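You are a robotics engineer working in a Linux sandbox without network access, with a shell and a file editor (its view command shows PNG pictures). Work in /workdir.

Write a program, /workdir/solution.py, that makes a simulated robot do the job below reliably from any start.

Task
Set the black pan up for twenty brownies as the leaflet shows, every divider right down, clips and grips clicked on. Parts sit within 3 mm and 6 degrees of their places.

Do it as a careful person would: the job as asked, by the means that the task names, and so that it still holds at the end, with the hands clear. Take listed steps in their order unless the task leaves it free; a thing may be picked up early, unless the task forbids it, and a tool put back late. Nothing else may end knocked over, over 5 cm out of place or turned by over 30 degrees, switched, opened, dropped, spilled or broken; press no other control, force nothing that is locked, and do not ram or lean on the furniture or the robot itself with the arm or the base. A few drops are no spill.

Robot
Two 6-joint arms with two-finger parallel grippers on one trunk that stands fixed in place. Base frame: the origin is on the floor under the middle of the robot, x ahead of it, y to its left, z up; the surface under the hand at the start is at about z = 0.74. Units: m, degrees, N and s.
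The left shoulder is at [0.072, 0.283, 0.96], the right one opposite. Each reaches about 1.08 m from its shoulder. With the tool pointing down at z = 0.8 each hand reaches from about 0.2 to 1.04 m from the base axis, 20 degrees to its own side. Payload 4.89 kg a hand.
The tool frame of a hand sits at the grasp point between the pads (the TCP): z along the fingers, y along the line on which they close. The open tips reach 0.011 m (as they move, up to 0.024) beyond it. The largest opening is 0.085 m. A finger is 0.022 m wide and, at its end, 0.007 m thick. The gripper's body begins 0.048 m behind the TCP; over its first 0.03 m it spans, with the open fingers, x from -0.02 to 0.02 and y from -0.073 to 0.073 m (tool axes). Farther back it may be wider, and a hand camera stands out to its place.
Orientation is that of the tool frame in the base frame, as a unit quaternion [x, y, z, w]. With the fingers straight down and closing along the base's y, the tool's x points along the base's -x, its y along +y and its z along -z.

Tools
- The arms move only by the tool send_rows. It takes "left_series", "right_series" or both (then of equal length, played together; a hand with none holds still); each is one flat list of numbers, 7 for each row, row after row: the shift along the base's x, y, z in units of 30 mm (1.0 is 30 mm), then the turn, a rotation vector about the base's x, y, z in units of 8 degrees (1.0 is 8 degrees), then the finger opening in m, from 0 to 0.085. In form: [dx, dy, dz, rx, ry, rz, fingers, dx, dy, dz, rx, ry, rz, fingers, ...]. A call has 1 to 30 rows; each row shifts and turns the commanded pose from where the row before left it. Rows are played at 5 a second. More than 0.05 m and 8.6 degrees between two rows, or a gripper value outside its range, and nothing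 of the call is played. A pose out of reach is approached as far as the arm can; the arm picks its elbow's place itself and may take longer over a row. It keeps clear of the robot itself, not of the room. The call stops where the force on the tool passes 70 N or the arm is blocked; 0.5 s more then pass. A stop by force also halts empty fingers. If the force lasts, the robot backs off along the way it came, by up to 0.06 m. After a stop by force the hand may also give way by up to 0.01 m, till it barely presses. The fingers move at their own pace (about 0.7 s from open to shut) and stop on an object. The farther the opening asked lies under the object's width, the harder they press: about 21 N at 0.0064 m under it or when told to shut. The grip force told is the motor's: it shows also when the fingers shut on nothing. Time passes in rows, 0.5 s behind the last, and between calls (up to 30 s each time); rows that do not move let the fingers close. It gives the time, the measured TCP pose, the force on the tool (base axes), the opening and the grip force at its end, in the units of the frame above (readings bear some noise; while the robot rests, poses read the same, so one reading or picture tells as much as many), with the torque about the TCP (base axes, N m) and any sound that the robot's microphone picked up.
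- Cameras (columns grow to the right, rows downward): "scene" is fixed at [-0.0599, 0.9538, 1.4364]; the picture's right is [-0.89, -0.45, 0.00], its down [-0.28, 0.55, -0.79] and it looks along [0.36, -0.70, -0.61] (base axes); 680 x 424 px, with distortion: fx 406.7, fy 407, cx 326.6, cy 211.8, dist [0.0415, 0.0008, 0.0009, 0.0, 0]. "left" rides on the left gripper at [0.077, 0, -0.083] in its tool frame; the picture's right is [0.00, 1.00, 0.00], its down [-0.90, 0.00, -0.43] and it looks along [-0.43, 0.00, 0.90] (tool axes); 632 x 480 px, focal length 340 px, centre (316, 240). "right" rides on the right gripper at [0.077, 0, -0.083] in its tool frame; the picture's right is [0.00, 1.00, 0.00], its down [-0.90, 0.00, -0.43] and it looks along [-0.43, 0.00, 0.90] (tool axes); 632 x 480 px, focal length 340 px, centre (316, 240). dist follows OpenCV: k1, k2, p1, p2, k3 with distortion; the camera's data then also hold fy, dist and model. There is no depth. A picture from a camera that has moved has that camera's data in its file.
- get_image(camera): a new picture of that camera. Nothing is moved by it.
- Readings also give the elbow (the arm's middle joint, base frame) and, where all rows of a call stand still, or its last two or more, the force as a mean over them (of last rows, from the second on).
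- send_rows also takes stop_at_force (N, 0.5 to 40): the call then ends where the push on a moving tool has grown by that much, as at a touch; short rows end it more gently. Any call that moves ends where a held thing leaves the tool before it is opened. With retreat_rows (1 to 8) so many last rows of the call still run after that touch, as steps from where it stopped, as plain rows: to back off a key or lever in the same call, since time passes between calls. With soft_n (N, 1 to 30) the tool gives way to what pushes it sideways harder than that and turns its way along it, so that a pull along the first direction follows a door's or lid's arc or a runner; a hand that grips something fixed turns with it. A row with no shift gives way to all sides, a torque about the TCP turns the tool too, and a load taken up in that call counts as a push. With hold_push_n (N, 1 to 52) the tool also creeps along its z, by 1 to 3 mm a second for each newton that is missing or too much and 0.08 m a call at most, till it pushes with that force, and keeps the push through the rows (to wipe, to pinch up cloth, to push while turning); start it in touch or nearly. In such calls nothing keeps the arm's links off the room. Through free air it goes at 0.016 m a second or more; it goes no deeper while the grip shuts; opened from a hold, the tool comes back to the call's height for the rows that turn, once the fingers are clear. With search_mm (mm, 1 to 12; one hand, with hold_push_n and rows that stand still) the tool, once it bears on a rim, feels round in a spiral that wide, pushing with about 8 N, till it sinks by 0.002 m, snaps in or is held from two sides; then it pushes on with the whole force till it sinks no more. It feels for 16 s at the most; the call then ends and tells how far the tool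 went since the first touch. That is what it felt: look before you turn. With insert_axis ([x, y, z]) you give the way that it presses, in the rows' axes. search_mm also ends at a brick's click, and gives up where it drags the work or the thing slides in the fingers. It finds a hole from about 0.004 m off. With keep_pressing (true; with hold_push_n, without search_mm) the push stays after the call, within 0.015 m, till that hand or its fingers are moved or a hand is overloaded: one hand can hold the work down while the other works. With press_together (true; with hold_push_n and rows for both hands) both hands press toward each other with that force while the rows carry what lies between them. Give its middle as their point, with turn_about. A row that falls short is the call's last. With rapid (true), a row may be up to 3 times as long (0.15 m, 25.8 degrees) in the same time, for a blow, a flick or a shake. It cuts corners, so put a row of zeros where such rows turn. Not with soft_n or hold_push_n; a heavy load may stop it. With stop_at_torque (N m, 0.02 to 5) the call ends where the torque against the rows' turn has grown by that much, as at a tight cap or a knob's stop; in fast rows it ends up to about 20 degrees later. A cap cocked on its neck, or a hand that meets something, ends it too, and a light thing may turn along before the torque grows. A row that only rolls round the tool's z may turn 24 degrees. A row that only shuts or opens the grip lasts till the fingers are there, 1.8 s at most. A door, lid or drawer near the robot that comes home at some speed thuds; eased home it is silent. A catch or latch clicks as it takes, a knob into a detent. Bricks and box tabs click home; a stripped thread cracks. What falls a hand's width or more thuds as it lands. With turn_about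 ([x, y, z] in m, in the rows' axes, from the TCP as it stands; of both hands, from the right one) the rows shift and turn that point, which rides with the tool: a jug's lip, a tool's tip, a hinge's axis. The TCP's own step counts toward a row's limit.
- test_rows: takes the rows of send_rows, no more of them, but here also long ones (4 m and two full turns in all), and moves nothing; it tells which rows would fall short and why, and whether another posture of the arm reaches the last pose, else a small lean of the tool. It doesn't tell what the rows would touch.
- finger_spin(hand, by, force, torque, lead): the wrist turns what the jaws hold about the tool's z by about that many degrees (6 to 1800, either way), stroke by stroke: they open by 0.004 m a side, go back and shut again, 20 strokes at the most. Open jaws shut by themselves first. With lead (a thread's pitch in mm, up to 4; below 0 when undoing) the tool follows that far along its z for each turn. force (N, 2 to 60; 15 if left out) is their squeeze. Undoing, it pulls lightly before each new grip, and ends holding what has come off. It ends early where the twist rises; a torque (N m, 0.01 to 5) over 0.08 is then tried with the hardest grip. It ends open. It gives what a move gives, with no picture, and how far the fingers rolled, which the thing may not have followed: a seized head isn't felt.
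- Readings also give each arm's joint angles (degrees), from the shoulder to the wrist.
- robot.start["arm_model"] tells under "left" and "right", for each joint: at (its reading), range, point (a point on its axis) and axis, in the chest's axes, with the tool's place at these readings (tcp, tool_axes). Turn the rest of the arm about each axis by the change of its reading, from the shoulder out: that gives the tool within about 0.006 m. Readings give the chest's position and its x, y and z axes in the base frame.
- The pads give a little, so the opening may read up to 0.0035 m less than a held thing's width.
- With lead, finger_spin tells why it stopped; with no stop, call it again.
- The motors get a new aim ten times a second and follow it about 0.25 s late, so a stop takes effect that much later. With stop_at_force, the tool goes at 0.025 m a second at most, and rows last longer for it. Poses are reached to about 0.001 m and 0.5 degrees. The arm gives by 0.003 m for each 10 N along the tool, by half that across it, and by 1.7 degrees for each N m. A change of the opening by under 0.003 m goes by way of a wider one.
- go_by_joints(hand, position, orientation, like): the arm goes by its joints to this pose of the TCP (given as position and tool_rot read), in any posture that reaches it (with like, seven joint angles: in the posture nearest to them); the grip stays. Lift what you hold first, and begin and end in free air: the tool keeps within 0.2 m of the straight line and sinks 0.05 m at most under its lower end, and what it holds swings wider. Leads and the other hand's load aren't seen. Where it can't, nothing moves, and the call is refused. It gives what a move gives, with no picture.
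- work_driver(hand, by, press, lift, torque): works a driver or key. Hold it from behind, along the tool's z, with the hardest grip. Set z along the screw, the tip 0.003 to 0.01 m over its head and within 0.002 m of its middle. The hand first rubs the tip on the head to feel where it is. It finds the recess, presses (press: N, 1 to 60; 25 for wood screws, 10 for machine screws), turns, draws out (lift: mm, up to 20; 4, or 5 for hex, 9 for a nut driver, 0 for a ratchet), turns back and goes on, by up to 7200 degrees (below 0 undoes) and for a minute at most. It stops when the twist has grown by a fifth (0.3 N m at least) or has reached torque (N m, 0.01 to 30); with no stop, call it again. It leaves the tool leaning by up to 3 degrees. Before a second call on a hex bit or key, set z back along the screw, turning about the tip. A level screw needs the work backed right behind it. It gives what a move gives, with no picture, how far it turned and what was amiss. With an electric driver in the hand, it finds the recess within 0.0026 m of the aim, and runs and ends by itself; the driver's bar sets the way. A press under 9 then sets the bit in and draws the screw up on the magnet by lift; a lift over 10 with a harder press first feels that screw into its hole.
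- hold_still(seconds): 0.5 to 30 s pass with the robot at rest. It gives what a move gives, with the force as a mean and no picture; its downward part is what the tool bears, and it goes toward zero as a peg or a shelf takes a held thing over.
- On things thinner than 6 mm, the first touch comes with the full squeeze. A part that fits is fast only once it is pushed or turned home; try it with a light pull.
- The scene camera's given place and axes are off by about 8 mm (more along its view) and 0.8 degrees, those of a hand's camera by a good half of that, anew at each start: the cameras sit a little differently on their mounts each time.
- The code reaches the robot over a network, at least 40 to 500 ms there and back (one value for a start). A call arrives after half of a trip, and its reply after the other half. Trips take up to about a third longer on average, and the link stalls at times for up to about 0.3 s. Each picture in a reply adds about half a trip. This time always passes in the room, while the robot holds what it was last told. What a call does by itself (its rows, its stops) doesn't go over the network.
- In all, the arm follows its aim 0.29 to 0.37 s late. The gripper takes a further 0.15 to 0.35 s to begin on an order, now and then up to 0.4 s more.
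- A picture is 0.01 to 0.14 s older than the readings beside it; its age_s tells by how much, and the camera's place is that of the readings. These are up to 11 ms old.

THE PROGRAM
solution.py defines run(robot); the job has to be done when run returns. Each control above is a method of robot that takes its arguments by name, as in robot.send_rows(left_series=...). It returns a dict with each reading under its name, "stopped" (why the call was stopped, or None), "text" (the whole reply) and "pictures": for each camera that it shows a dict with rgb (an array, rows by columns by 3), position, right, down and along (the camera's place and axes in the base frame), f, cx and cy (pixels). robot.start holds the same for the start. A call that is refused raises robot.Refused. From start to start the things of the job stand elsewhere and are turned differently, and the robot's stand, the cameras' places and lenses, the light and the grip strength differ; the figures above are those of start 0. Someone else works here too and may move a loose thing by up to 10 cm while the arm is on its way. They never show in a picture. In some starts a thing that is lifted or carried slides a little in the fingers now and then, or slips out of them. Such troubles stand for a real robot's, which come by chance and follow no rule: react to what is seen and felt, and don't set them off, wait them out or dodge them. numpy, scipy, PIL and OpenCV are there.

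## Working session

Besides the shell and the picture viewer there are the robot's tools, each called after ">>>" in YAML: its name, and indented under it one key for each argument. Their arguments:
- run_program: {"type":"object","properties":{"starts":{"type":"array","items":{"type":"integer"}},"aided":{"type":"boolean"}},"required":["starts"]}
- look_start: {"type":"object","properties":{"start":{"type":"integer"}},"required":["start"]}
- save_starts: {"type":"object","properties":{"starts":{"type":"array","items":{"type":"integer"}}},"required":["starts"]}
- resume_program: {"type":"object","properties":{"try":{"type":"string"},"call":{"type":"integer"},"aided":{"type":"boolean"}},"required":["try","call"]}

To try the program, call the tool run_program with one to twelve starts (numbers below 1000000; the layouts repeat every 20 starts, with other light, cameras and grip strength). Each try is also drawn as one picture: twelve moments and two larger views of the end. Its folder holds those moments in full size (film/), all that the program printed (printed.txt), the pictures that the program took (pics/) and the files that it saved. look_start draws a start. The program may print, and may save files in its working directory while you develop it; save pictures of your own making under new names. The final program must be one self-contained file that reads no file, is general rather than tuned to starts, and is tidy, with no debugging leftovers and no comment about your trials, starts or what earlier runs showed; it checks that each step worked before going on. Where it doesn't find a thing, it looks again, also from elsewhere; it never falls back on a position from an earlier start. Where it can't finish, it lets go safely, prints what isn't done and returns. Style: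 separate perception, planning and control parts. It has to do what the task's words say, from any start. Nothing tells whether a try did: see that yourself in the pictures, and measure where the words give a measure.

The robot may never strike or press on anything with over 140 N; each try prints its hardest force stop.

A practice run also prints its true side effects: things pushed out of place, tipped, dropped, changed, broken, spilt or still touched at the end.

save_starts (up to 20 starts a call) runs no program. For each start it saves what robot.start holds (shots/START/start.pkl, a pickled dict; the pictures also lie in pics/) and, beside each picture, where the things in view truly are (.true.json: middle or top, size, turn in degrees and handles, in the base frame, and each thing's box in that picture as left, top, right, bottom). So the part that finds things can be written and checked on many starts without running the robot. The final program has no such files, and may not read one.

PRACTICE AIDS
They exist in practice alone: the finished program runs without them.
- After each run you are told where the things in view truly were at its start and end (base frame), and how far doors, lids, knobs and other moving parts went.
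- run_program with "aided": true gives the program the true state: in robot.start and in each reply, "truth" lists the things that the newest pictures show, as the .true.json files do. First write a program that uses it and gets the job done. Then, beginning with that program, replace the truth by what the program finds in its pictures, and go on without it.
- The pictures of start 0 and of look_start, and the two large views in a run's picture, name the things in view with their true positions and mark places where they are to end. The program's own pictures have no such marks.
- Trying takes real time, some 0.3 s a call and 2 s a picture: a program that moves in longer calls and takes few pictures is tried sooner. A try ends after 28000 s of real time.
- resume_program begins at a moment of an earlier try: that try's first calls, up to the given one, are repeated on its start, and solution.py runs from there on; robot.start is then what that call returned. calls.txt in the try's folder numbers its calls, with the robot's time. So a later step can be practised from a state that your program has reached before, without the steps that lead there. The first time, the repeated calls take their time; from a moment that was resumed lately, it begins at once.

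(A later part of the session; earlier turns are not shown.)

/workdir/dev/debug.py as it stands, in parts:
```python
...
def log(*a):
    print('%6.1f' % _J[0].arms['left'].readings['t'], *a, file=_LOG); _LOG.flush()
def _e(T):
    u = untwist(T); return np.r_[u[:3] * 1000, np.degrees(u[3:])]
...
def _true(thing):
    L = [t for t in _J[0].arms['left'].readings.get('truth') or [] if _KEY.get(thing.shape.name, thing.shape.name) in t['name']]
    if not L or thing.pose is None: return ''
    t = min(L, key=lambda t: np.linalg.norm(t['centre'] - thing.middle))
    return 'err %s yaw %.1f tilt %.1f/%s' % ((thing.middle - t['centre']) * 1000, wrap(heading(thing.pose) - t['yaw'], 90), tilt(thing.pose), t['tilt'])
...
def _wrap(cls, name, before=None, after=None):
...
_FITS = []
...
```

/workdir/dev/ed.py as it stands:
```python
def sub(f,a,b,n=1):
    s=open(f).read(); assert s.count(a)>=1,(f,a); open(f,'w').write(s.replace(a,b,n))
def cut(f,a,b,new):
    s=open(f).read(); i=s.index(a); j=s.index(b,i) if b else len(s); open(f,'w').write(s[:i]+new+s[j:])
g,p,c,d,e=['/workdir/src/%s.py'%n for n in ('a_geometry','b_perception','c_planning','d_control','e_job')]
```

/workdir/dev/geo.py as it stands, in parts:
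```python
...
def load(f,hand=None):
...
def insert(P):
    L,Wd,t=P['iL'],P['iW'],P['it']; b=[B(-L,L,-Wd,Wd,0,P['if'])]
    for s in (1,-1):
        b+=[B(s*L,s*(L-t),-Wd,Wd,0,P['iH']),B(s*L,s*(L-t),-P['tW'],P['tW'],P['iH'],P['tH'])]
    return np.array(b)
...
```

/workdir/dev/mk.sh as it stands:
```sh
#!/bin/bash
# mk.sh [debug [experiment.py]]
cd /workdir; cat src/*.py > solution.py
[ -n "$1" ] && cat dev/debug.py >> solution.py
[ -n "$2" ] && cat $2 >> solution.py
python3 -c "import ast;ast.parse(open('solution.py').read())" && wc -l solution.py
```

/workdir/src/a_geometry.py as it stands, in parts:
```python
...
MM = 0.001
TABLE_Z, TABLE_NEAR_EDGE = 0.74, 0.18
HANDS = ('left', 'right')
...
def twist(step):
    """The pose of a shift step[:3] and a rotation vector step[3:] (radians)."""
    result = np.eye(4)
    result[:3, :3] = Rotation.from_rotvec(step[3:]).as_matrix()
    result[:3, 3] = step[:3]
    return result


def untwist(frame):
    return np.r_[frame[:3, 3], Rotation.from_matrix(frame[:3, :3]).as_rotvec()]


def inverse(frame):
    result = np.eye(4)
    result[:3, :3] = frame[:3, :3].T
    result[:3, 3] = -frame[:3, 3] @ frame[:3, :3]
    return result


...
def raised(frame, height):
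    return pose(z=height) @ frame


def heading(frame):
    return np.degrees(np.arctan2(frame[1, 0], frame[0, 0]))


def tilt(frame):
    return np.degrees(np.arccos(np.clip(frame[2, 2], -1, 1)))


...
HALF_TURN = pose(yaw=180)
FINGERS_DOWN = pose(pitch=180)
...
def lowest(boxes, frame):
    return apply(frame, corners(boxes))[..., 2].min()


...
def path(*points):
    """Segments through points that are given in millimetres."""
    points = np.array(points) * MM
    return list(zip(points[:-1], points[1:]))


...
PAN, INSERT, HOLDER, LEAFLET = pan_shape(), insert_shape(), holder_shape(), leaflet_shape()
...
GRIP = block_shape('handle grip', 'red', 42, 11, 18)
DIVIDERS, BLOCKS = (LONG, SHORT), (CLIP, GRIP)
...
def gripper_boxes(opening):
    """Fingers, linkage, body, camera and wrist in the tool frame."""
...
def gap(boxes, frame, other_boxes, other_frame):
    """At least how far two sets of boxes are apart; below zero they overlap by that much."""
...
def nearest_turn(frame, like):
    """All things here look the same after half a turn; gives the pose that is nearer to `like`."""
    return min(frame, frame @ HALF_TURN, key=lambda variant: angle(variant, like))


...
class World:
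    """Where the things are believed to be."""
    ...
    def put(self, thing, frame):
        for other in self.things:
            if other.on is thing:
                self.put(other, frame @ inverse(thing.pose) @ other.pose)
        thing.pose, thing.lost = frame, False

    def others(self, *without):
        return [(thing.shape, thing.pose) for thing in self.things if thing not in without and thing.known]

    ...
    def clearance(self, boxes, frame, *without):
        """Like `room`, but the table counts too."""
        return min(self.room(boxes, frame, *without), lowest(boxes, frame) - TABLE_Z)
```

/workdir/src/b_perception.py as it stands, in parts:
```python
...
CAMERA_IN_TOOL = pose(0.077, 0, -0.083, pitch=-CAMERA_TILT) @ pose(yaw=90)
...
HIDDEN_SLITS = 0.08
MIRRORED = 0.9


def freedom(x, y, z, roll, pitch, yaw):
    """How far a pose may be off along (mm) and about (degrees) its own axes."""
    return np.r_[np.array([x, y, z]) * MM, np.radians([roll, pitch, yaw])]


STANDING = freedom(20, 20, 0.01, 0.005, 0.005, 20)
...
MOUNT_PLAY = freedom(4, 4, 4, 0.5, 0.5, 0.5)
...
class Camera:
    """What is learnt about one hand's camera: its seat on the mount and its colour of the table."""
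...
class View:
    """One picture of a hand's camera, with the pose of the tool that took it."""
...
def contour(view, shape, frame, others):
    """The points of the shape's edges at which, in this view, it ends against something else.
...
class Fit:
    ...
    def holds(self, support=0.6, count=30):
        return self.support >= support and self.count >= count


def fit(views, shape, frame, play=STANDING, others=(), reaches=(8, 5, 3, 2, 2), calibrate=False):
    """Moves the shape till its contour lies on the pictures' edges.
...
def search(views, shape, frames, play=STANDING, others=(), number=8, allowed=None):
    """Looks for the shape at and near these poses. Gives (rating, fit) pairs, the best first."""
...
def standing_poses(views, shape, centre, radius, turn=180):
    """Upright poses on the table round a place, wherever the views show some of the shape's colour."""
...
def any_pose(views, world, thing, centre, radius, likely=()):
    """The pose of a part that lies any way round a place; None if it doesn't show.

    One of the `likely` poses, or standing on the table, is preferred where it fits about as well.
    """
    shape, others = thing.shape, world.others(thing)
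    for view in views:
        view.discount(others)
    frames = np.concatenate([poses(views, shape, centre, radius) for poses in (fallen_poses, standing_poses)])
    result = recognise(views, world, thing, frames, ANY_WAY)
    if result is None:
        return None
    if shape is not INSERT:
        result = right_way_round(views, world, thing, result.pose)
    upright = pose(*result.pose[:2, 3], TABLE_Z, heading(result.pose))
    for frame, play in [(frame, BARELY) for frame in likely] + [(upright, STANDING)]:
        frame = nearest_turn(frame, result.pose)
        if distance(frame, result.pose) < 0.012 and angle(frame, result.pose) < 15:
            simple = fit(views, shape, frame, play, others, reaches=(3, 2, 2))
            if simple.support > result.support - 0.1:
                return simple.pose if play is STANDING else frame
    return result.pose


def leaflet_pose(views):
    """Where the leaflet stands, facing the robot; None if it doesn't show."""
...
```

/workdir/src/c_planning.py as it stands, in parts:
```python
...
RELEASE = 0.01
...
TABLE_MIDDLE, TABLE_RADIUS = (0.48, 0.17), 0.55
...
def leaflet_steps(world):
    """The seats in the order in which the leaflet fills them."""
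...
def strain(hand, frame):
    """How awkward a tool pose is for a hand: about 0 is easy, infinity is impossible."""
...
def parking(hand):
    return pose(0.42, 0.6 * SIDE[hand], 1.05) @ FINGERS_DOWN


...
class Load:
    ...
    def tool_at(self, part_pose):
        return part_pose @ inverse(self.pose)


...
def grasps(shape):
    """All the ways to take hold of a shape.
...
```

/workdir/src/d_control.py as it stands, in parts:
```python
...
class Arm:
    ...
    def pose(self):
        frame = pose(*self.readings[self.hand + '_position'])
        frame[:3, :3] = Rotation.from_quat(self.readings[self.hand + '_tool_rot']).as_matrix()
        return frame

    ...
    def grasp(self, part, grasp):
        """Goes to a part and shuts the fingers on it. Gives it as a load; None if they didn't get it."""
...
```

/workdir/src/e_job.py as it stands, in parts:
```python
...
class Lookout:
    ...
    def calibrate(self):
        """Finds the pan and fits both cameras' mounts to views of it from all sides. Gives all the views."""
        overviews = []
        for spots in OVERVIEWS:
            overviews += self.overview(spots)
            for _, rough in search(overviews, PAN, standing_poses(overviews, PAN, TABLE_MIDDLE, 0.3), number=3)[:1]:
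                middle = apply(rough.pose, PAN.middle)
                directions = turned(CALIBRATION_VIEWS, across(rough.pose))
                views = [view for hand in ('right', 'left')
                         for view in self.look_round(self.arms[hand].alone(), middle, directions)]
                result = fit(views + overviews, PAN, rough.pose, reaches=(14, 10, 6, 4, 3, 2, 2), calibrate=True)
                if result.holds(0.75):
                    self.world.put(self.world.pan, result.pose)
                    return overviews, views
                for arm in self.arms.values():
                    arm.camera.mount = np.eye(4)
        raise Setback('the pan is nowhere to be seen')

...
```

View /workdir/dev/v1.png

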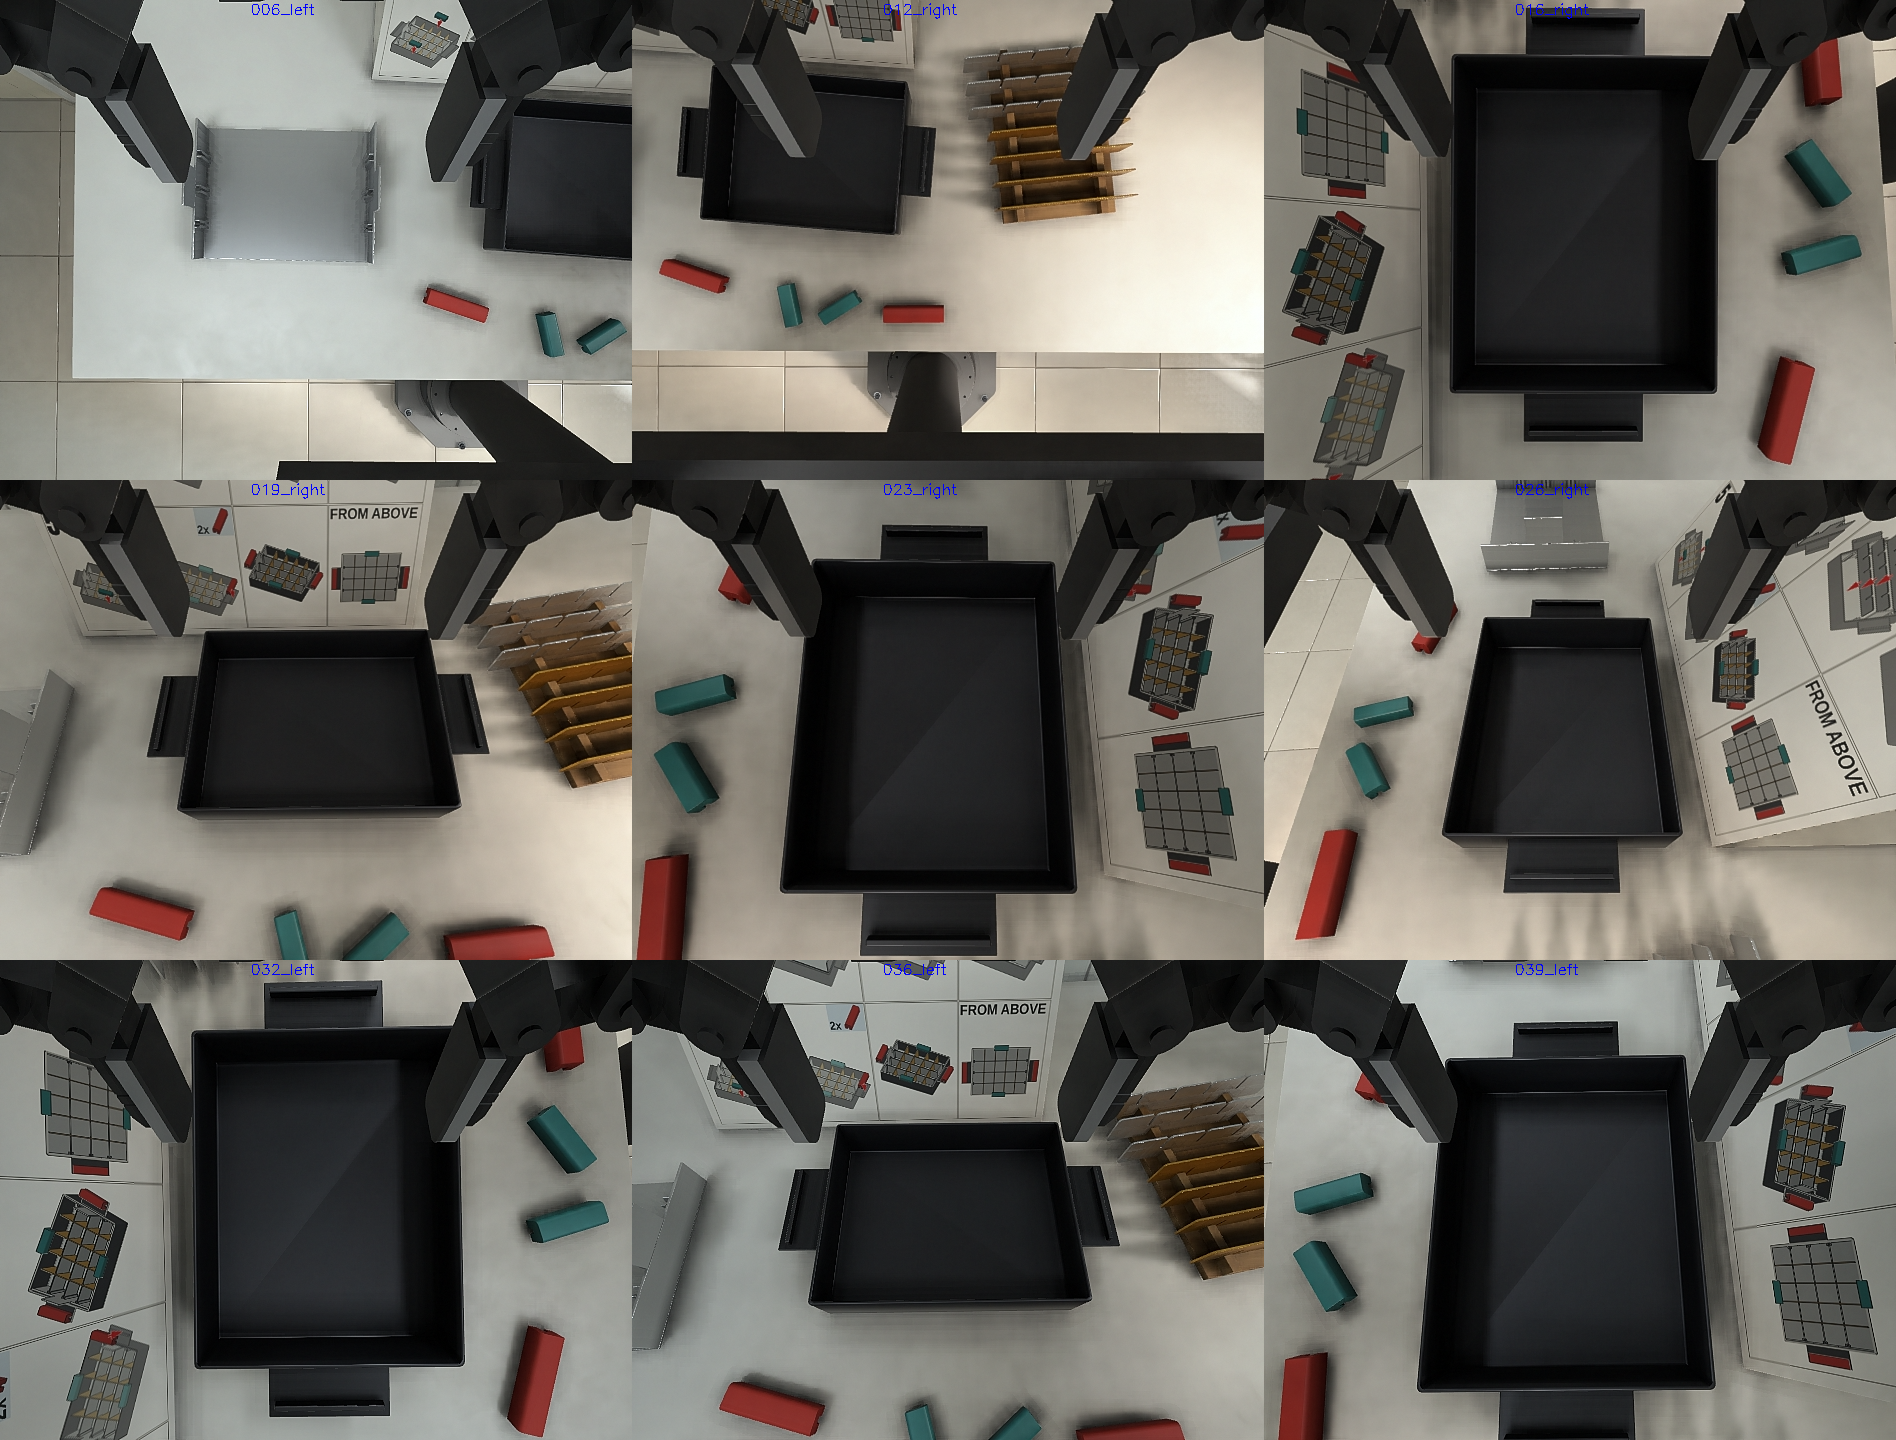

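View /workdir/dev/v.png

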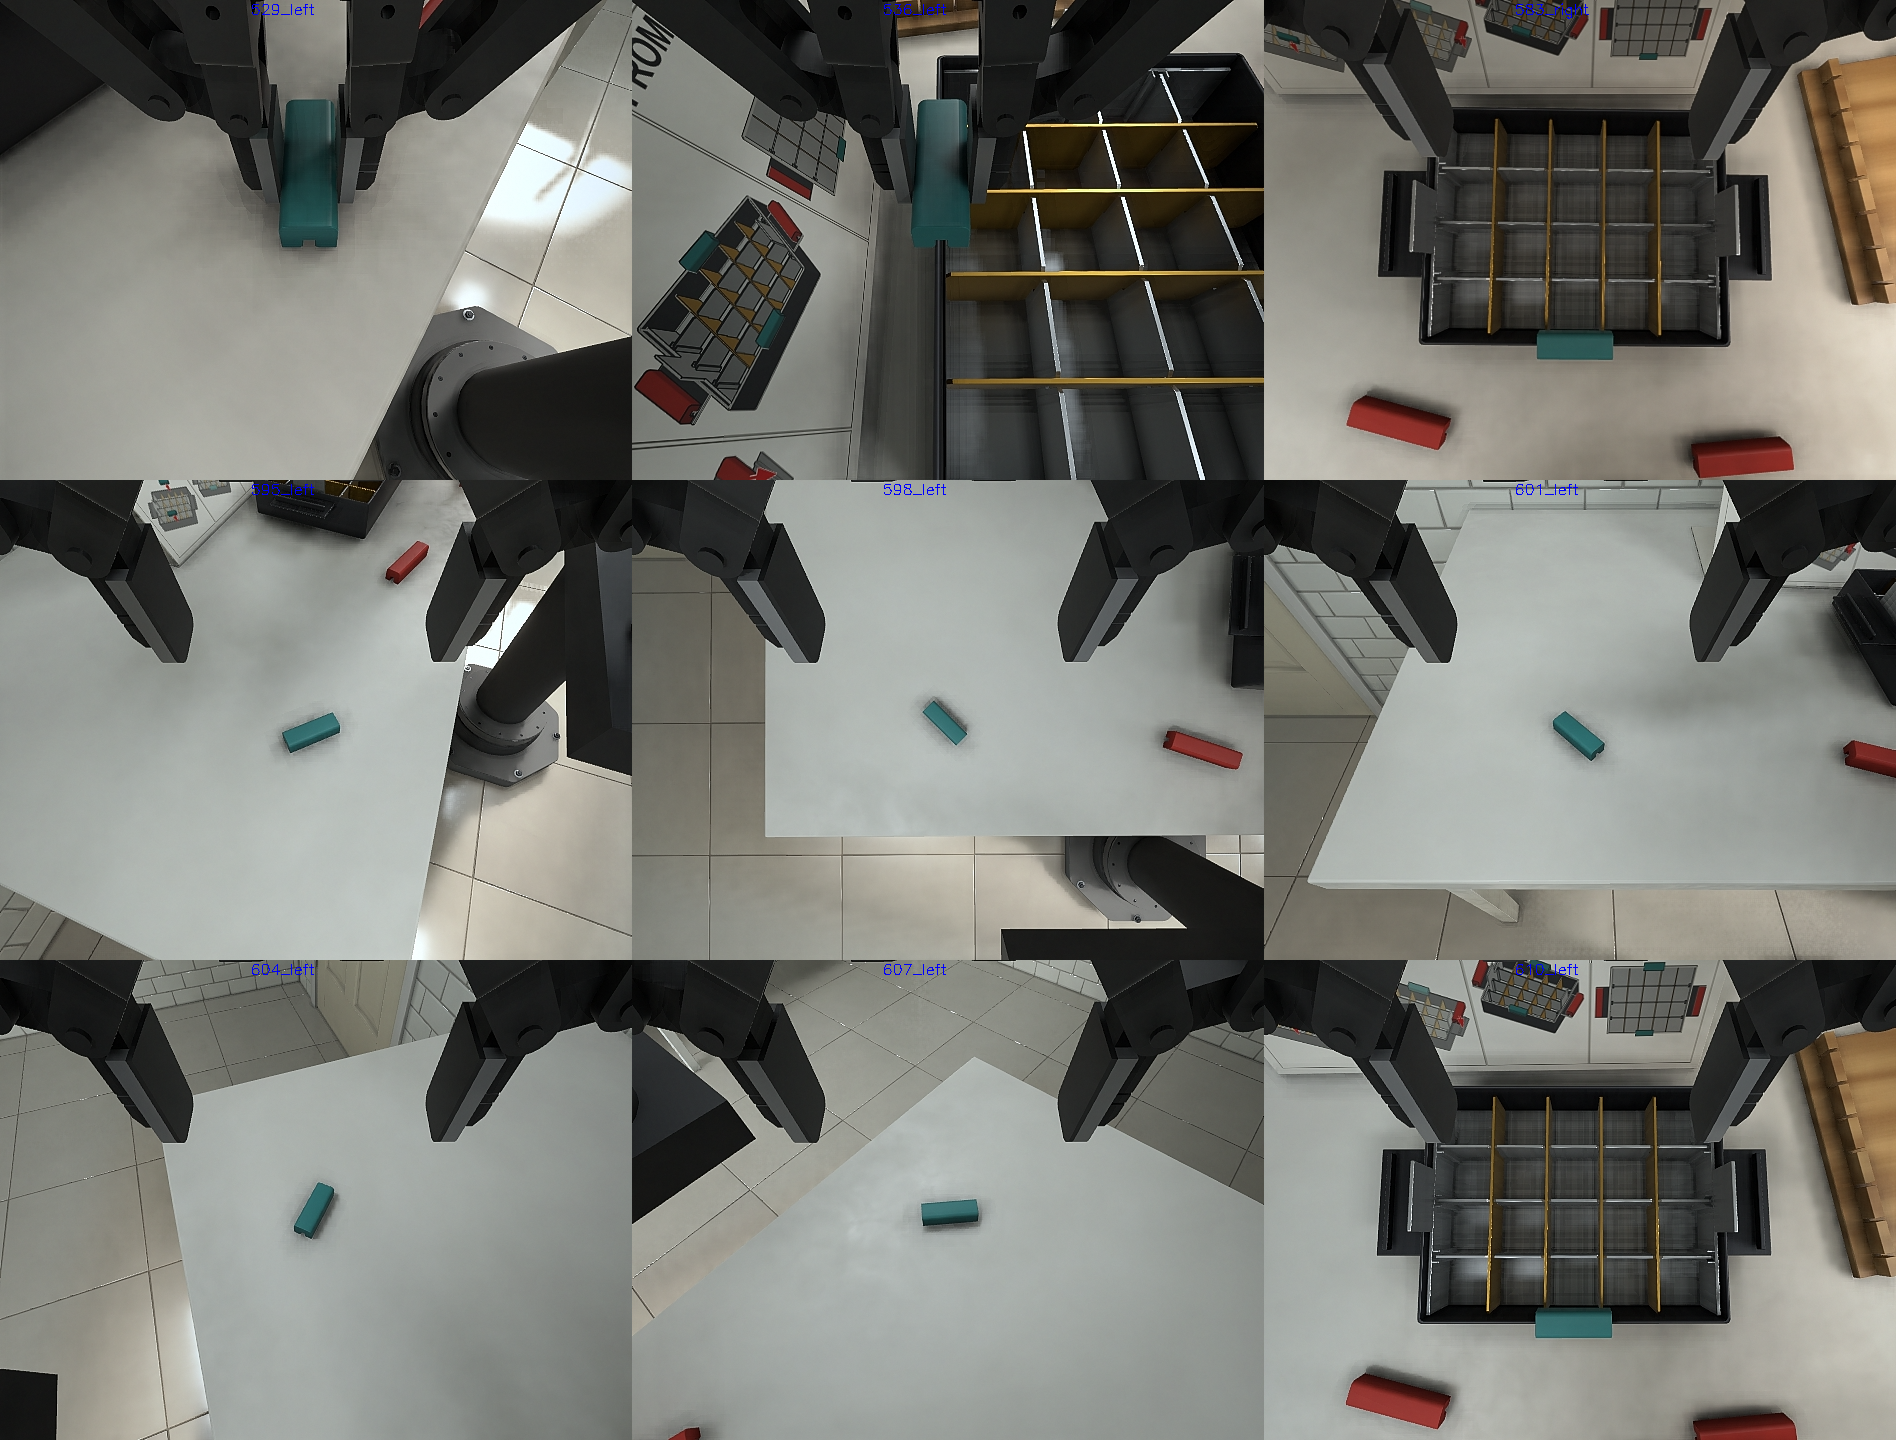

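```bash
cd /workdir; cat > dev/rp.py <<'E'
import json, sys, glob
exec(''.join(open(f).read() for f in sorted(glob.glob('/workdir/src/*.py'))))
np.set_printoptions(precision=2, suppress=True, linewidth=200)
CAMS = {h: Camera() for h in HANDS}
def view(d, n, opening=0.085):
    f = glob.glob(f'{d}/pics/{n:03d}_*.png')[0]; hand = f.split('_')[-1][:-4]
    p = json.load(open(f[:-4] + '.json')); p['rgb'] = cv2.imread(f)[..., ::-1]
    eye = pose(*p['position']); eye[:3, :3] = Rotation.from_matrix(np.array([p['right'], p['down'], p['along']]).T).as_matrix()
    tool = eye @ inverse(CAMERA_IN_TOOL)
    other = parking('left' if hand == 'right' else 'right')
    v = View(CAMS[hand], p, tool[:3, 3], opening, (other, gripper_boxes(0.085))); v.n = n; v.bgr = cv2.imread(f)
    return v
def E(T):
    u = untwist(T); return np.r_[u[:3] * 1000, np.degrees(u[3:])]
def P(T): return np.r_[T[:3, 3] * 1000, heading(T), tilt(T)]
E
cat > dev/r1.py <<'E'
exec(open('/workdir/dev/rp.py').read())
d = 'runs/043_start207'
def cal(ov, cl):
    for c in CAMS.values(): c.mount = np.eye(4)
    ov = [view(d, n) for n in ov]; cl = [view(d, n) for n in cl]
    for _, rough in search(ov, PAN, standing_poses(ov, PAN, TABLE_MIDDLE, 0.3), number=3)[:1]:
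        print('rough', P(rough.pose), rough.support)
        r = fit(cl + ov, PAN, rough.pose, reaches=(14, 10, 6, 4, 3, 2, 2), calibrate=True)
        print('cal', P(r.pose), r.support, r.count, [E(c.mount) for c in CAMS.values()])
        print([(v.n, round(fit([v], PAN, r.pose, freedom(.01,.01,.01,.01,.01,.01), reaches=(2,)).support, 2)) for v in cl + ov])
    return ov, cl, r
cal([6, 12], [16, 19, 23, 26, 32, 36, 39, 43])
cal([6, 12, 49, 55, 59], [66, 69, 73, 76, 82, 86, 89, 93])
ov, cl, r = cal([96, 102], [106, 110, 113, 116, 122, 126, 129, 132])
print({h: c.white for h, c in CAMS.items()})
f = leaflet_pose(ov[1:2] + cl[1::2]); print('leaflet', f is not None and P(f))
E
python3 dev/r1.py
```

```text
rough [562.55 141.13 740.    85.2    0.  ] 0.8576271186440678
cal [557.39 140.22 740.    85.52   0.  ] 0.5498092412039 2359 [array([ 0.43, -3.1 , -7.08, -0.29,  0.31,  0.45]), array([ 0.05, -0.8 , -1.35,  0.48, -0.18, -0.24])]
[(16, np.float64(0.58)), (19, np.float64(0.99)), (23, np.float64(0.37)), (26, np.float64(0.36)), (32, np.float64(0.79)), (36, np.float64(0.67)), (39, 0.0), (43, np.float64(0.25)), (6, np.float64(0.05)), (12, np.float64(0.96))]
rough [562.51 141.1  740.    85.23   0.  ] 0.6241721854304636
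cal [558.89 141.29 740.    85.56   0.  ] 0.5914909638554217 2656 [array([ 1.11, -5.83, -5.4 , -0.81,  0.45,  0.36]), array([ 1.53, -0.86, -1.03,  0.26, -0.24, -0.3 ])]
[(66, np.float64(0.48)), (69, np.float64(1.0)), (73, np.float64(0.33)), (76, np.float64(0.35)), (82, np.float64(1.0)), (86, np.float64(0.57)), (89, 0.0), (93, np.float64(0.21)), (6, np.float64(0.72)), (12, np.float64(0.96)), (49, np.float64(1.0)), (55, np.float64(1.0)), (59, np.float64(0.73))]
rough [562.51 141.35 740.    85.17   0.  ] 0.845360824742268
cal [557.36 140.23 740.    85.56   0.  ] 0.5504664970313825 2358 [array([-0.74, -3.77, -6.96, -0.39,  0.51,  0.39]), array([ 0.52, -1.38, -1.27,  0.38, -0.26, -0.29])]
[(106, np.float64(0.53)), (110, np.float64(1.0)), (113, np.float64(0.34)), (116, np.float64(0.36)), (122, np.float64(0.81)), (126, np.float64(0.64)), (129, np.float64(0.0)), (132, np.float64(0.24)), (96, np.float64(0.71)), (102, np.float64(0.96))]
{'left': array([185., 189., 183.], dtype=float32), 'right': array([189., 179., 162.], dtype=float32)}
leaflet [787.69 210.9  740.   -93.39   0.  ]
```

```bash
cd /workdir; cat > dev/r2.py <<'E'
exec(open('/workdir/dev/rp.py').read())
d = 'runs/043_start207'
ov = [view(d, n) for n in (96, 102)]; cl = [view(d, n) for n in (106, 110, 113, 116, 122, 126, 129, 132)]
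true = pose(0.553, 0.136, TABLE_Z, 86)
for name, start, reaches in (('true', true, (14, 10, 6, 4, 3, 2, 2)), ('rough', pose(0.5625, 0.1413, TABLE_Z, 85.2), (14, 10, 6, 4, 3, 2, 2)), ('rough wide', pose(0.5625, 0.1413, TABLE_Z, 85.2), (30, 22, 14, 10, 6, 4, 3, 2, 2))):
    for c in CAMS.values(): c.mount = np.eye(4)
    r = fit(cl + ov, PAN, start, reaches=reaches, calibrate=True)
    print(name, P(r.pose), r.support, r.count, [E(c.mount) for c in CAMS.values()])
for c in CAMS.values(): c.mount = np.eye(4)
ims = []
for v in (ov + cl)[:9]:
    im = (255 * (v.bgr / 255.) ** 0.6).astype(np.uint8)
    for fr, col in ((true, (0, 255, 0)), (pose(0.5625, 0.1413, TABLE_Z, 85.2), (0, 0, 255))):
        for p in contour(v, PAN, fr, [])[1]: im[int(p[1] + .5), int(p[0] + .5)] = col; im[int(p[1] + .5) + 1, int(p[0] + .5)] = col
    ims.append(im[::-1, ::-1])
cv2.imwrite('dev/v.png', np.vstack([np.hstack(ims[i:i + 3]) for i in (0, 3, 6)]))
E
python3 dev/r2.py
```

```text
true [553.37 136.37 740.    85.71   0.  ] 0.9730412805391744 2374 [array([-3.22, -0.35, -4.64, -0.79,  0.3 ,  0.21]), array([-2.42, -6.16, -2.26,  0.2 , -0.44, -0.47])]
rough [558.61 141.03 740.    85.48   0.  ] 0.5613588110403397 2355 [array([ 0.68, -4.13, -4.81, -0.55,  0.48,  0.45]), array([ 1.59, -0.98, -0.96,  0.28, -0.27, -0.22])]
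rough wide [553.37 136.37 740.    85.71   0.  ] 0.9730412805391744 2374 [array([-3.22, -0.35, -4.64, -0.79,  0.3 ,  0.21]), array([-2.42, -6.16, -2.26,  0.2 , -0.44, -0.47])]
```

View /workdir/dev/v.png

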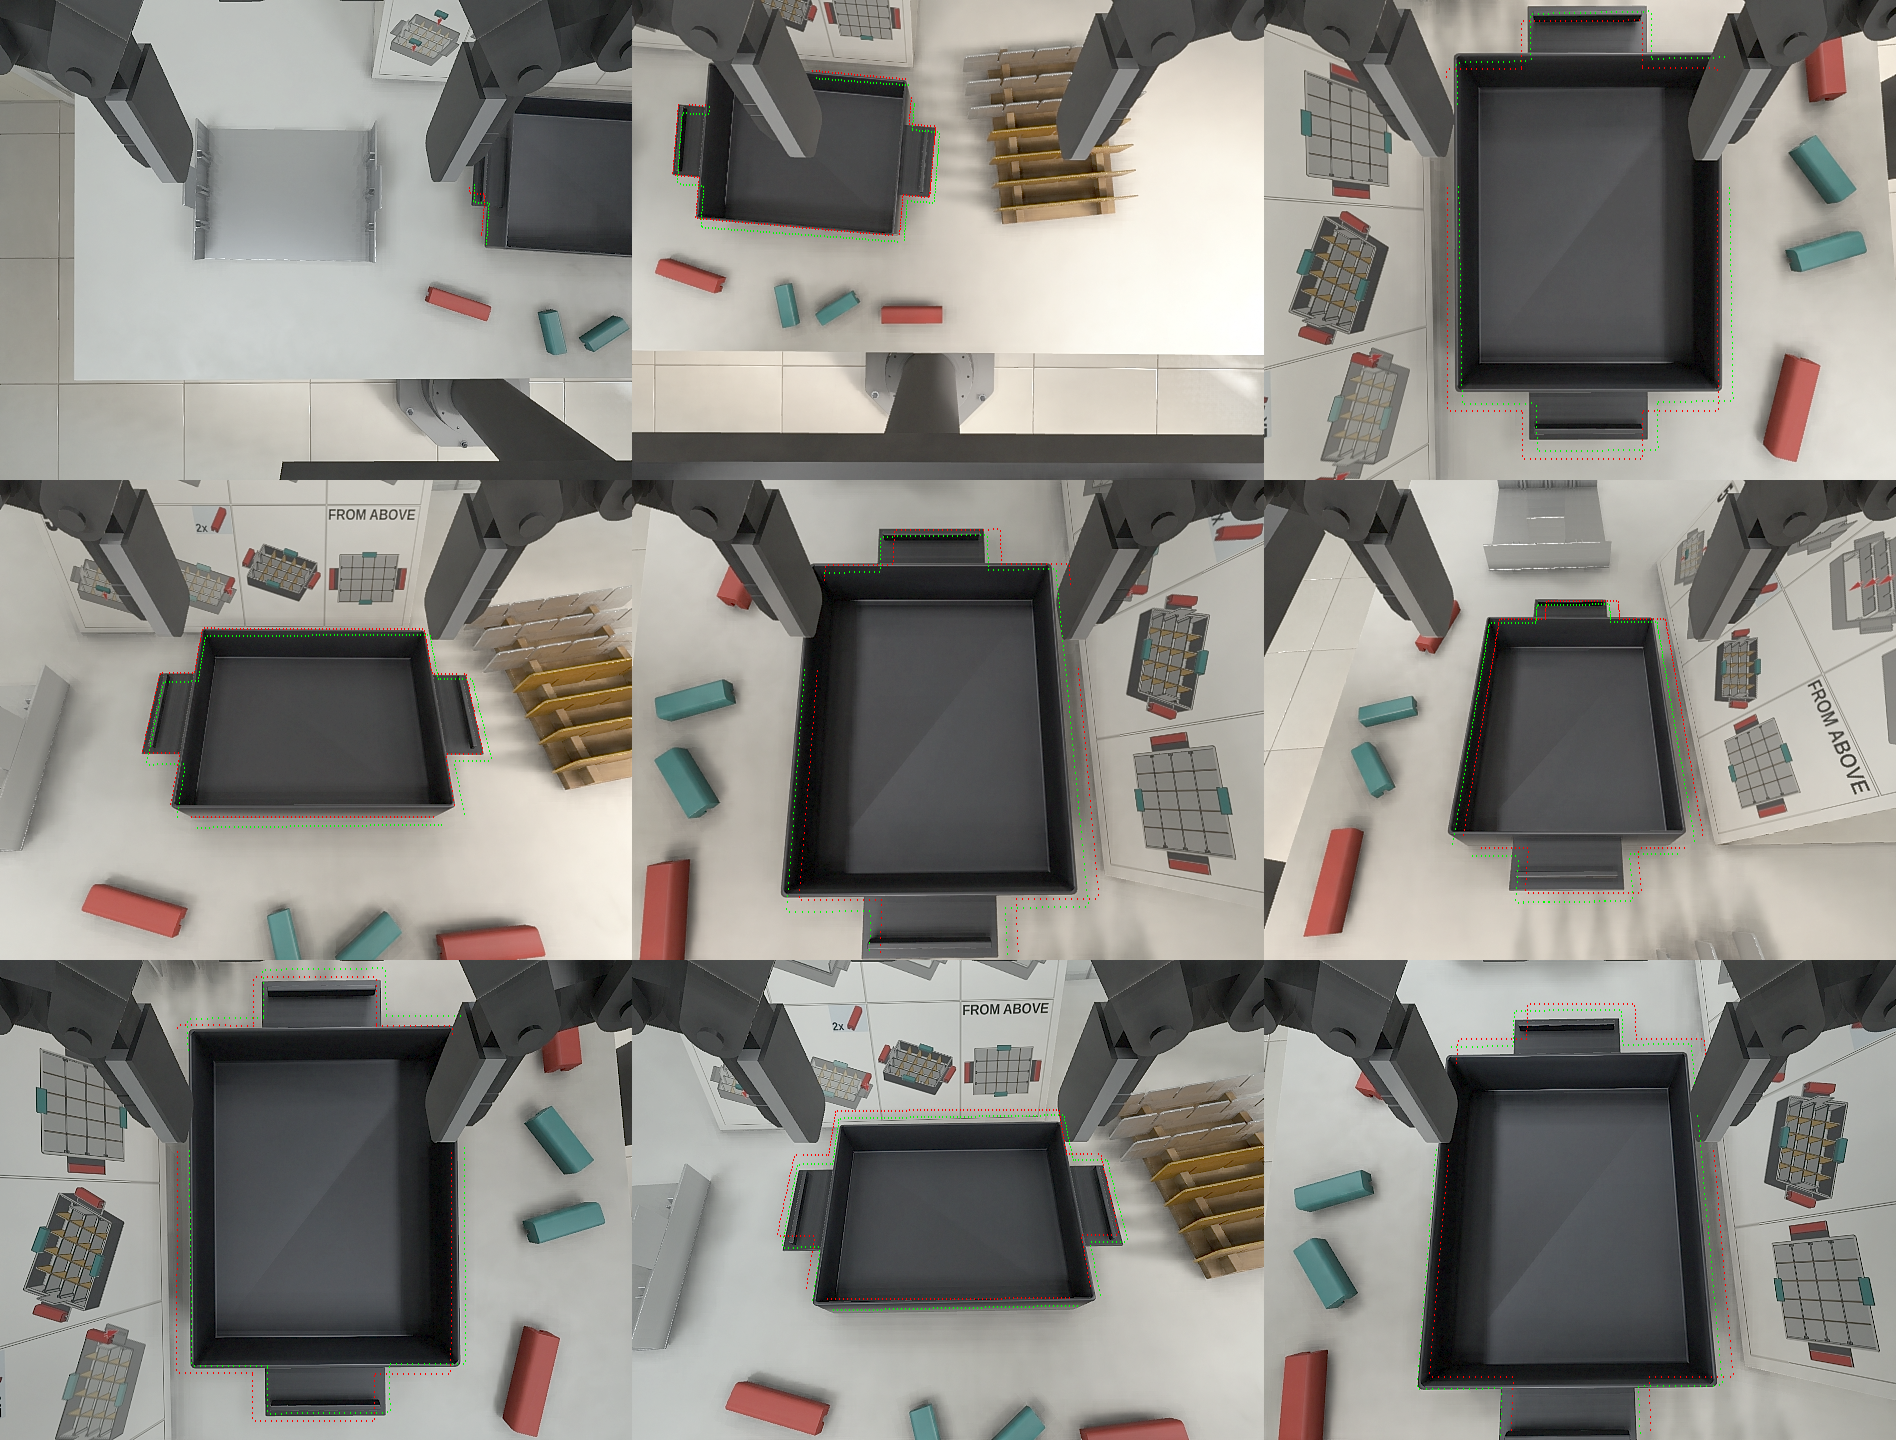

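```bash
cd /workdir; nproc; ls -d runs/03[4-9]_* runs/04[23]_* | tr '\n' ' '; cat > dev/r3.py <<'E'
exec(open('/workdir/dev/rp.py').read())
import os, time
from multiprocessing import Pool
SCHED = {'old': (14, 10, 6, 4, 3, 2, 2), 'a': (30, 22, 14, 10, 6, 4, 3, 2, 2), 'b': (40, 28, 20, 14, 10, 6, 4, 3, 2, 2), 'c': (32, 32, 24, 16, 10, 6, 4, 3, 2, 2)}
def job(d):
    ns = sorted(int(os.path.basename(f)[:3]) for f in glob.glob(d + '/pics/*.png'))[3:13]
    if len(ns) < 10: return
    for c in CAMS.values(): c.white = None; c.mount = np.eye(4)
    vs = [view(d, n) for n in ns]; tools = [v.tool.copy() for v in vs]
    rng = np.random.default_rng(abs(hash(d)) % 1000); out = []
    for trial in range(4):
        err = {h: twist(rng.normal(size=6) * MOUNT_PLAY * (1.0 if trial else 0)) for h in HANDS}
        for v, t in zip(vs, tools):
            h = [k for k, c in CAMS.items() if c is v.camera][0]
            v.tool = t @ CAMERA_IN_TOOL @ err[h] @ inverse(CAMERA_IN_TOOL)
        for c in CAMS.values(): c.mount = np.eye(4)
        ov, cl = vs[:2], vs[2:]
        found = search(ov, PAN, standing_poses(ov, PAN, TABLE_MIDDLE, 0.3), number=3)
        row = []
        for k, s in SCHED.items():
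            for c in CAMS.values(): c.mount = np.eye(4)
            t0 = time.time(); r = fit(cl + ov, PAN, found[0][1].pose, reaches=s, calibrate=True); row.append('%.2f' % r.support)
        out.append(' '.join(row))
    return d[5:] + '  ' + ' | '.join(out) + '  %.1fs' % (time.time() - t0)
if __name__ == '__main__':
    ds = sorted(glob.glob('runs/035_*') + glob.glob('runs/036_*') + glob.glob('runs/038_*') + glob.glob('runs/042_*') + glob.glob('runs/043_*'))
    with Pool(4) as p:
        for r in p.imap(job, ds): print(r, flush=True)
E
OMP_NUM_THREADS=1 timeout 570 python3 dev/r3.py
```

```text
2
runs/034_start25 runs/034_start28 runs/034_start29 runs/034_start35 runs/034_start39 runs/034_start41 runs/035_start100 runs/035_start101 runs/035_start102 runs/035_start103 runs/035_start104 runs/035_start105 runs/036_start22 runs/036_start28 runs/036_start34 runs/036_start39 runs/037_start50 runs/037_start51 runs/037_start52 runs/037_start53 runs/038_start43 runs/038_start50 runs/038_start53 runs/038_start57 runs/039_start25 runs/039_start30 runs/039_start41 runs/039_start43 runs/039_start44 runs/039_start48 runs/042_start25 runs/042_start30 runs/042_start44 runs/042_start48 runs/042_start50 runs/042_start53 runs/043_start206 runs/043_start207 runs/043_start208 runs/043_start209 runs/043_start210 runs/043_start211 None
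None
None
None
None
None
None
None
None
None
038_start43  0.97 0.97 0.97 0.97 | 0.97 0.97 0.97 0.97 | 0.97 0.97 0.97 0.97 | 0.97 0.97 0.97 0.97  1.6s
038_start50  0.95 0.95 0.95 0.95 | 0.95 0.95 0.95 0.95 | 0.95 0.95 0.95 0.95 | 0.95 0.95 0.95 0.95  2.0s
038_start53  0.98 0.98 0.98 0.98 | 0.98 0.98 0.98 0.98 | 0.98 0.98 0.98 0.98 | 0.98 0.98 0.98 0.98  2.0s
038_start57  0.97 0.97 0.97 0.97 | 0.97 0.97 0.97 0.97 | 0.97 0.97 0.97 0.97 | 0.97 0.97 0.97 0.97  1.7s
042_start25  0.95 0.95 0.95 0.95 | 0.44 0.95 0.95 0.95 | 0.95 0.95 0.95 0.95 | 0.95 0.95 0.95 0.95  2.0s
042_start30  0.97 0.97 0.97 0.97 | 0.97 0.97 0.97 0.97 | 0.97 0.97 0.97 0.97 | 0.85 0.97 0.97 0.97  2.0s
042_start44  0.95 0.95 0.95 0.95 | 0.95 0.95 0.95 0.95 | 0.52 0.95 0.95 0.95 | 0.80 0.95 0.95 0.95  1.9s
042_start48  0.97 0.97 0.97 0.97 | 0.97 0.97 0.97 0.97 | 0.96 0.96 0.96 0.96 | 0.97 0.97 0.97 0.97  1.9s
042_start50  0.96 0.96 0.96 0.96 | 0.96 0.96 0.96 0.96 | 0.96 0.96 0.96 0.96 | 0.96 0.96 0.96 0.96  1.4s
042_start53  0.96 0.96 0.96 0.96 | 0.96 0.96 0.96 0.96 | 0.96 0.96 0.96 0.96 | 0.96 0.96 0.96 0.96  1.6s
043_start206  0.99 0.99 0.99 0.99 | 0.88 0.99 0.99 0.99 | 0.99 0.99 0.99 0.99 | 0.98 0.98 0.98 0.98  1.9s
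043_start207  0.55 0.97 0.97 0.97 | 0.97 0.97 0.97 0.97 | 0.52 0.97 0.97 0.97 | 0.97 0.97 0.97 0.97  1.8s
043_start208  0.96 0.96 0.96 0.96 | 0.96 0.96 0.96 0.96 | 0.96 0.96 0.96 0.96 | 0.96 0.96 0.96 0.96  1.3s
043_start209  0.95 0.95 0.95 0.95 | 0.95 0.95 0.95 0.95 | 0.95 0.95 0.95 0.95 | 0.95 0.95 0.95 0.95  1.9s
043_start210  0.96 0.96 0.96 0.96 | 0.81 0.96 0.96 0.96 | 0.96 0.96 0.96 0.96 | 0.96 0.96 0.96 0.96  0.9s
043_start211  0.97 0.97 0.97 0.97 | 0.97 0.97 0.97 0.97 | 0.97 0.97 0.97 0.97 | 0.49 0.97 0.97 0.97  0.9s
```

```bash
cd /workdir; cat > dev/r4.py <<'E'
exec(open('/workdir/dev/rp.py').read())
w = World(); w.put(w.pan, pose(0.5, 0.15, TABLE_Z, 90)); seats = leaflet_steps(w)
for off in (0, 0.8, 1.7):
    w.put(w.insert, seats[0].pose @ pose(off * MM)); 
    seat = seats[-2]; part = [t for t in w.things if t.shape is GRIP][0]
    for g in grasps(GRIP):
        if g.fit_for_work and g.cost < 0.6 and g.opening > g.width + RELEASE and abs(heading(g.frame @ FINGERS_DOWN)) < 90:
            tool = seat.pose @ g.frame
            print(off, 'cost %.2f' % g.cost, g.frame[:3, 3] * 1000, [[round(1000 * gap(gripper_boxes(wd)[[i, i + 4]], tool, sh.boxes, fr), 1) for i in range(3, 7) for sh, fr in w.others(part)] for wd in (g.width + RELEASE,)])
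E
python3 dev/r4.py
```

```text
0 cost 0.00 [-0.    0.   26.55] [[np.float64(4.1), np.float64(9.4), np.float64(3.5), np.float64(3.4), np.float64(33.6), np.float64(2.7), np.float64(51.5), np.float64(20.7)]]
0 cost 0.25 [ 6.1   0.   28.59] [[np.float64(4.1), np.float64(9.4), np.float64(3.3), np.float64(3.4), np.float64(31.2), np.float64(0.4), np.float64(47.3), np.float64(18.0)]]
0 cost 0.25 [-6.1   0.   28.59] [[np.float64(4.1), np.float64(9.4), np.float64(3.3), np.float64(3.4), np.float64(31.2), np.float64(0.4), np.float64(47.3), np.float64(18.0)]]
0 cost 0.50 [11.77  0.   28.89] [[np.float64(4.0), np.float64(9.4), np.float64(2.4), np.float64(3.4), np.float64(26.4), np.float64(-0.7), np.float64(39.4), np.float64(17.3)]]
0 cost 0.50 [-11.77   0.    28.89] [[np.float64(4.0), np.float64(9.4), np.float64(2.4), np.float64(3.4), np.float64(26.4), np.float64(-0.7), np.float64(39.4), np.float64(17.3)]]
0.8 cost 0.00 [-0.    0.   26.55] [[np.float64(4.1), np.float64(8.6), np.float64(3.5), np.float64(2.6), np.float64(33.6), np.float64(2.7), np.float64(51.5), np.float64(20.7)]]
0.8 cost 0.25 [ 6.1   0.   28.59] [[np.float64(4.1), np.float64(8.6), np.float64(3.3), np.float64(2.6), np.float64(31.2), np.float64(0.4), np.float64(47.3), np.float64(18.0)]]
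0.8 cost 0.25 [-6.1   0.   28.59] [[np.float64(4.1), np.float64(8.6), np.float64(3.3), np.float64(2.6), np.float64(31.2), np.float64(0.4), np.float64(47.3), np.float64(18.0)]]
0.8 cost 0.50 [11.77  0.   28.89] [[np.float64(4.0), np.float64(8.6), np.float64(2.4), np.float64(2.6), np.float64(26.4), np.float64(-0.7), np.float64(39.4), np.float64(17.3)]]
0.8 cost 0.50 [-11.77   0.    28.89] [[np.float64(4.0), np.float64(8.6), np.float64(2.4), np.float64(2.6), np.float64(26.4), np.float64(-0.7), np.float64(39.4), np.float64(17.3)]]
1.7 cost 0.00 [-0.    0.   26.55] [[np.float64(4.1), np.float64(7.7), np.float64(3.5), np.float64(1.7), np.float64(33.6), np.float64(2.7), np.float64(51.5), np.float64(20.7)]]
1.7 cost 0.25 [ 6.1   0.   28.59] [[np.float64(4.1), np.float64(7.7), np.float64(3.3), np.float64(1.7), np.float64(31.2), np.float64(0.4), np.float64(47.3), np.float64(18.0)]]
1.7 cost 0.25 [-6.1   0.   28.59] [[np.float64(4.1), np.float64(7.7), np.float64(3.3), np.float64(1.7), np.float64(31.2), np.float64(0.4), np.float64(47.3), np.float64(18.0)]]
1.7 cost 0.50 [11.77  0.   28.89] [[np.float64(4.0), np.float64(7.7), np.float64(2.4), np.float64(1.7), np.float64(26.4), np.float64(-0.7), np.float64(39.4), np.float64(17.3)]]
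1.7 cost 0.50 [-11.77   0.    28.89] [[np.float64(4.0), np.float64(7.7), np.float64(2.4), np.float64(1.7), np.float64(26.4), np.float64(-0.7), np.float64(39.4), np.float64(17.3)]]
```

```bash
cd /workdir; python3 - <<'E'
exec(open('/workdir/dev/ed.py').read())
sub(e, """                result = fit(views + overviews, PAN, rough.pose, reaches=(14, 10, 6, 4, 3, 2, 2), calibrate=True)
                if result.holds(0.75):""", """                result = fit(views + overviews, PAN, rough.pose, reaches=FROM_AFAR, calibrate=True)
                if result.holds(0.85):""")
sub(p, """MIRRORED = 0.9
""", """MIRRORED = 0.9
FROM_AFAR = (40, 30, 22, 16, 10, 6, 4, 3, 2, 2)
""")
sub(p, """                return simple.pose if play is STANDING else frame
    return result.pose
""", """                return simple.pose if play is STANDING else frame
    return raised(result.pose, max(0, TABLE_Z - lowest(shape.boxes, result.pose)))
""")
E
cat > dev/x_log.py <<'E'

_sc = seat_choices
def seat_choices(world, hand, load, tool, seat, *a):
    r = _sc(world, hand, load, tool, seat, *a)
    if seat.shape in BLOCKS:
        info = []
        for turn in (np.eye(4), HALF_TURN):
            there = load.tool_at(seat.pose @ turn)
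            info.append('%.1f/%.1f' % (1000 * world.clearance(gripper_boxes(load.grasp.width + RELEASE), there, load.part), strain(hand, there)))
        log('   seat_choices', hand, len(r), info, load.grasp.frame[:3, 3] * 1000, _e(load.pose @ load.grasp.frame), 'insert', _e(inverse(world.pan.pose) @ nearest_turn(world.insert.pose, world.pan.pose)))
    return r
_wrap(Lookout, 'calibrate', None, lambda self, s, r: log('  calibrated', '%.2f' % _FITS[-1].support, [_e(a.camera.mount) for a in self.arms.values()], _true(self.world.pan)))
E
dev/mk.sh d dev/x_log.py
```

```text
1886 solution.py
```

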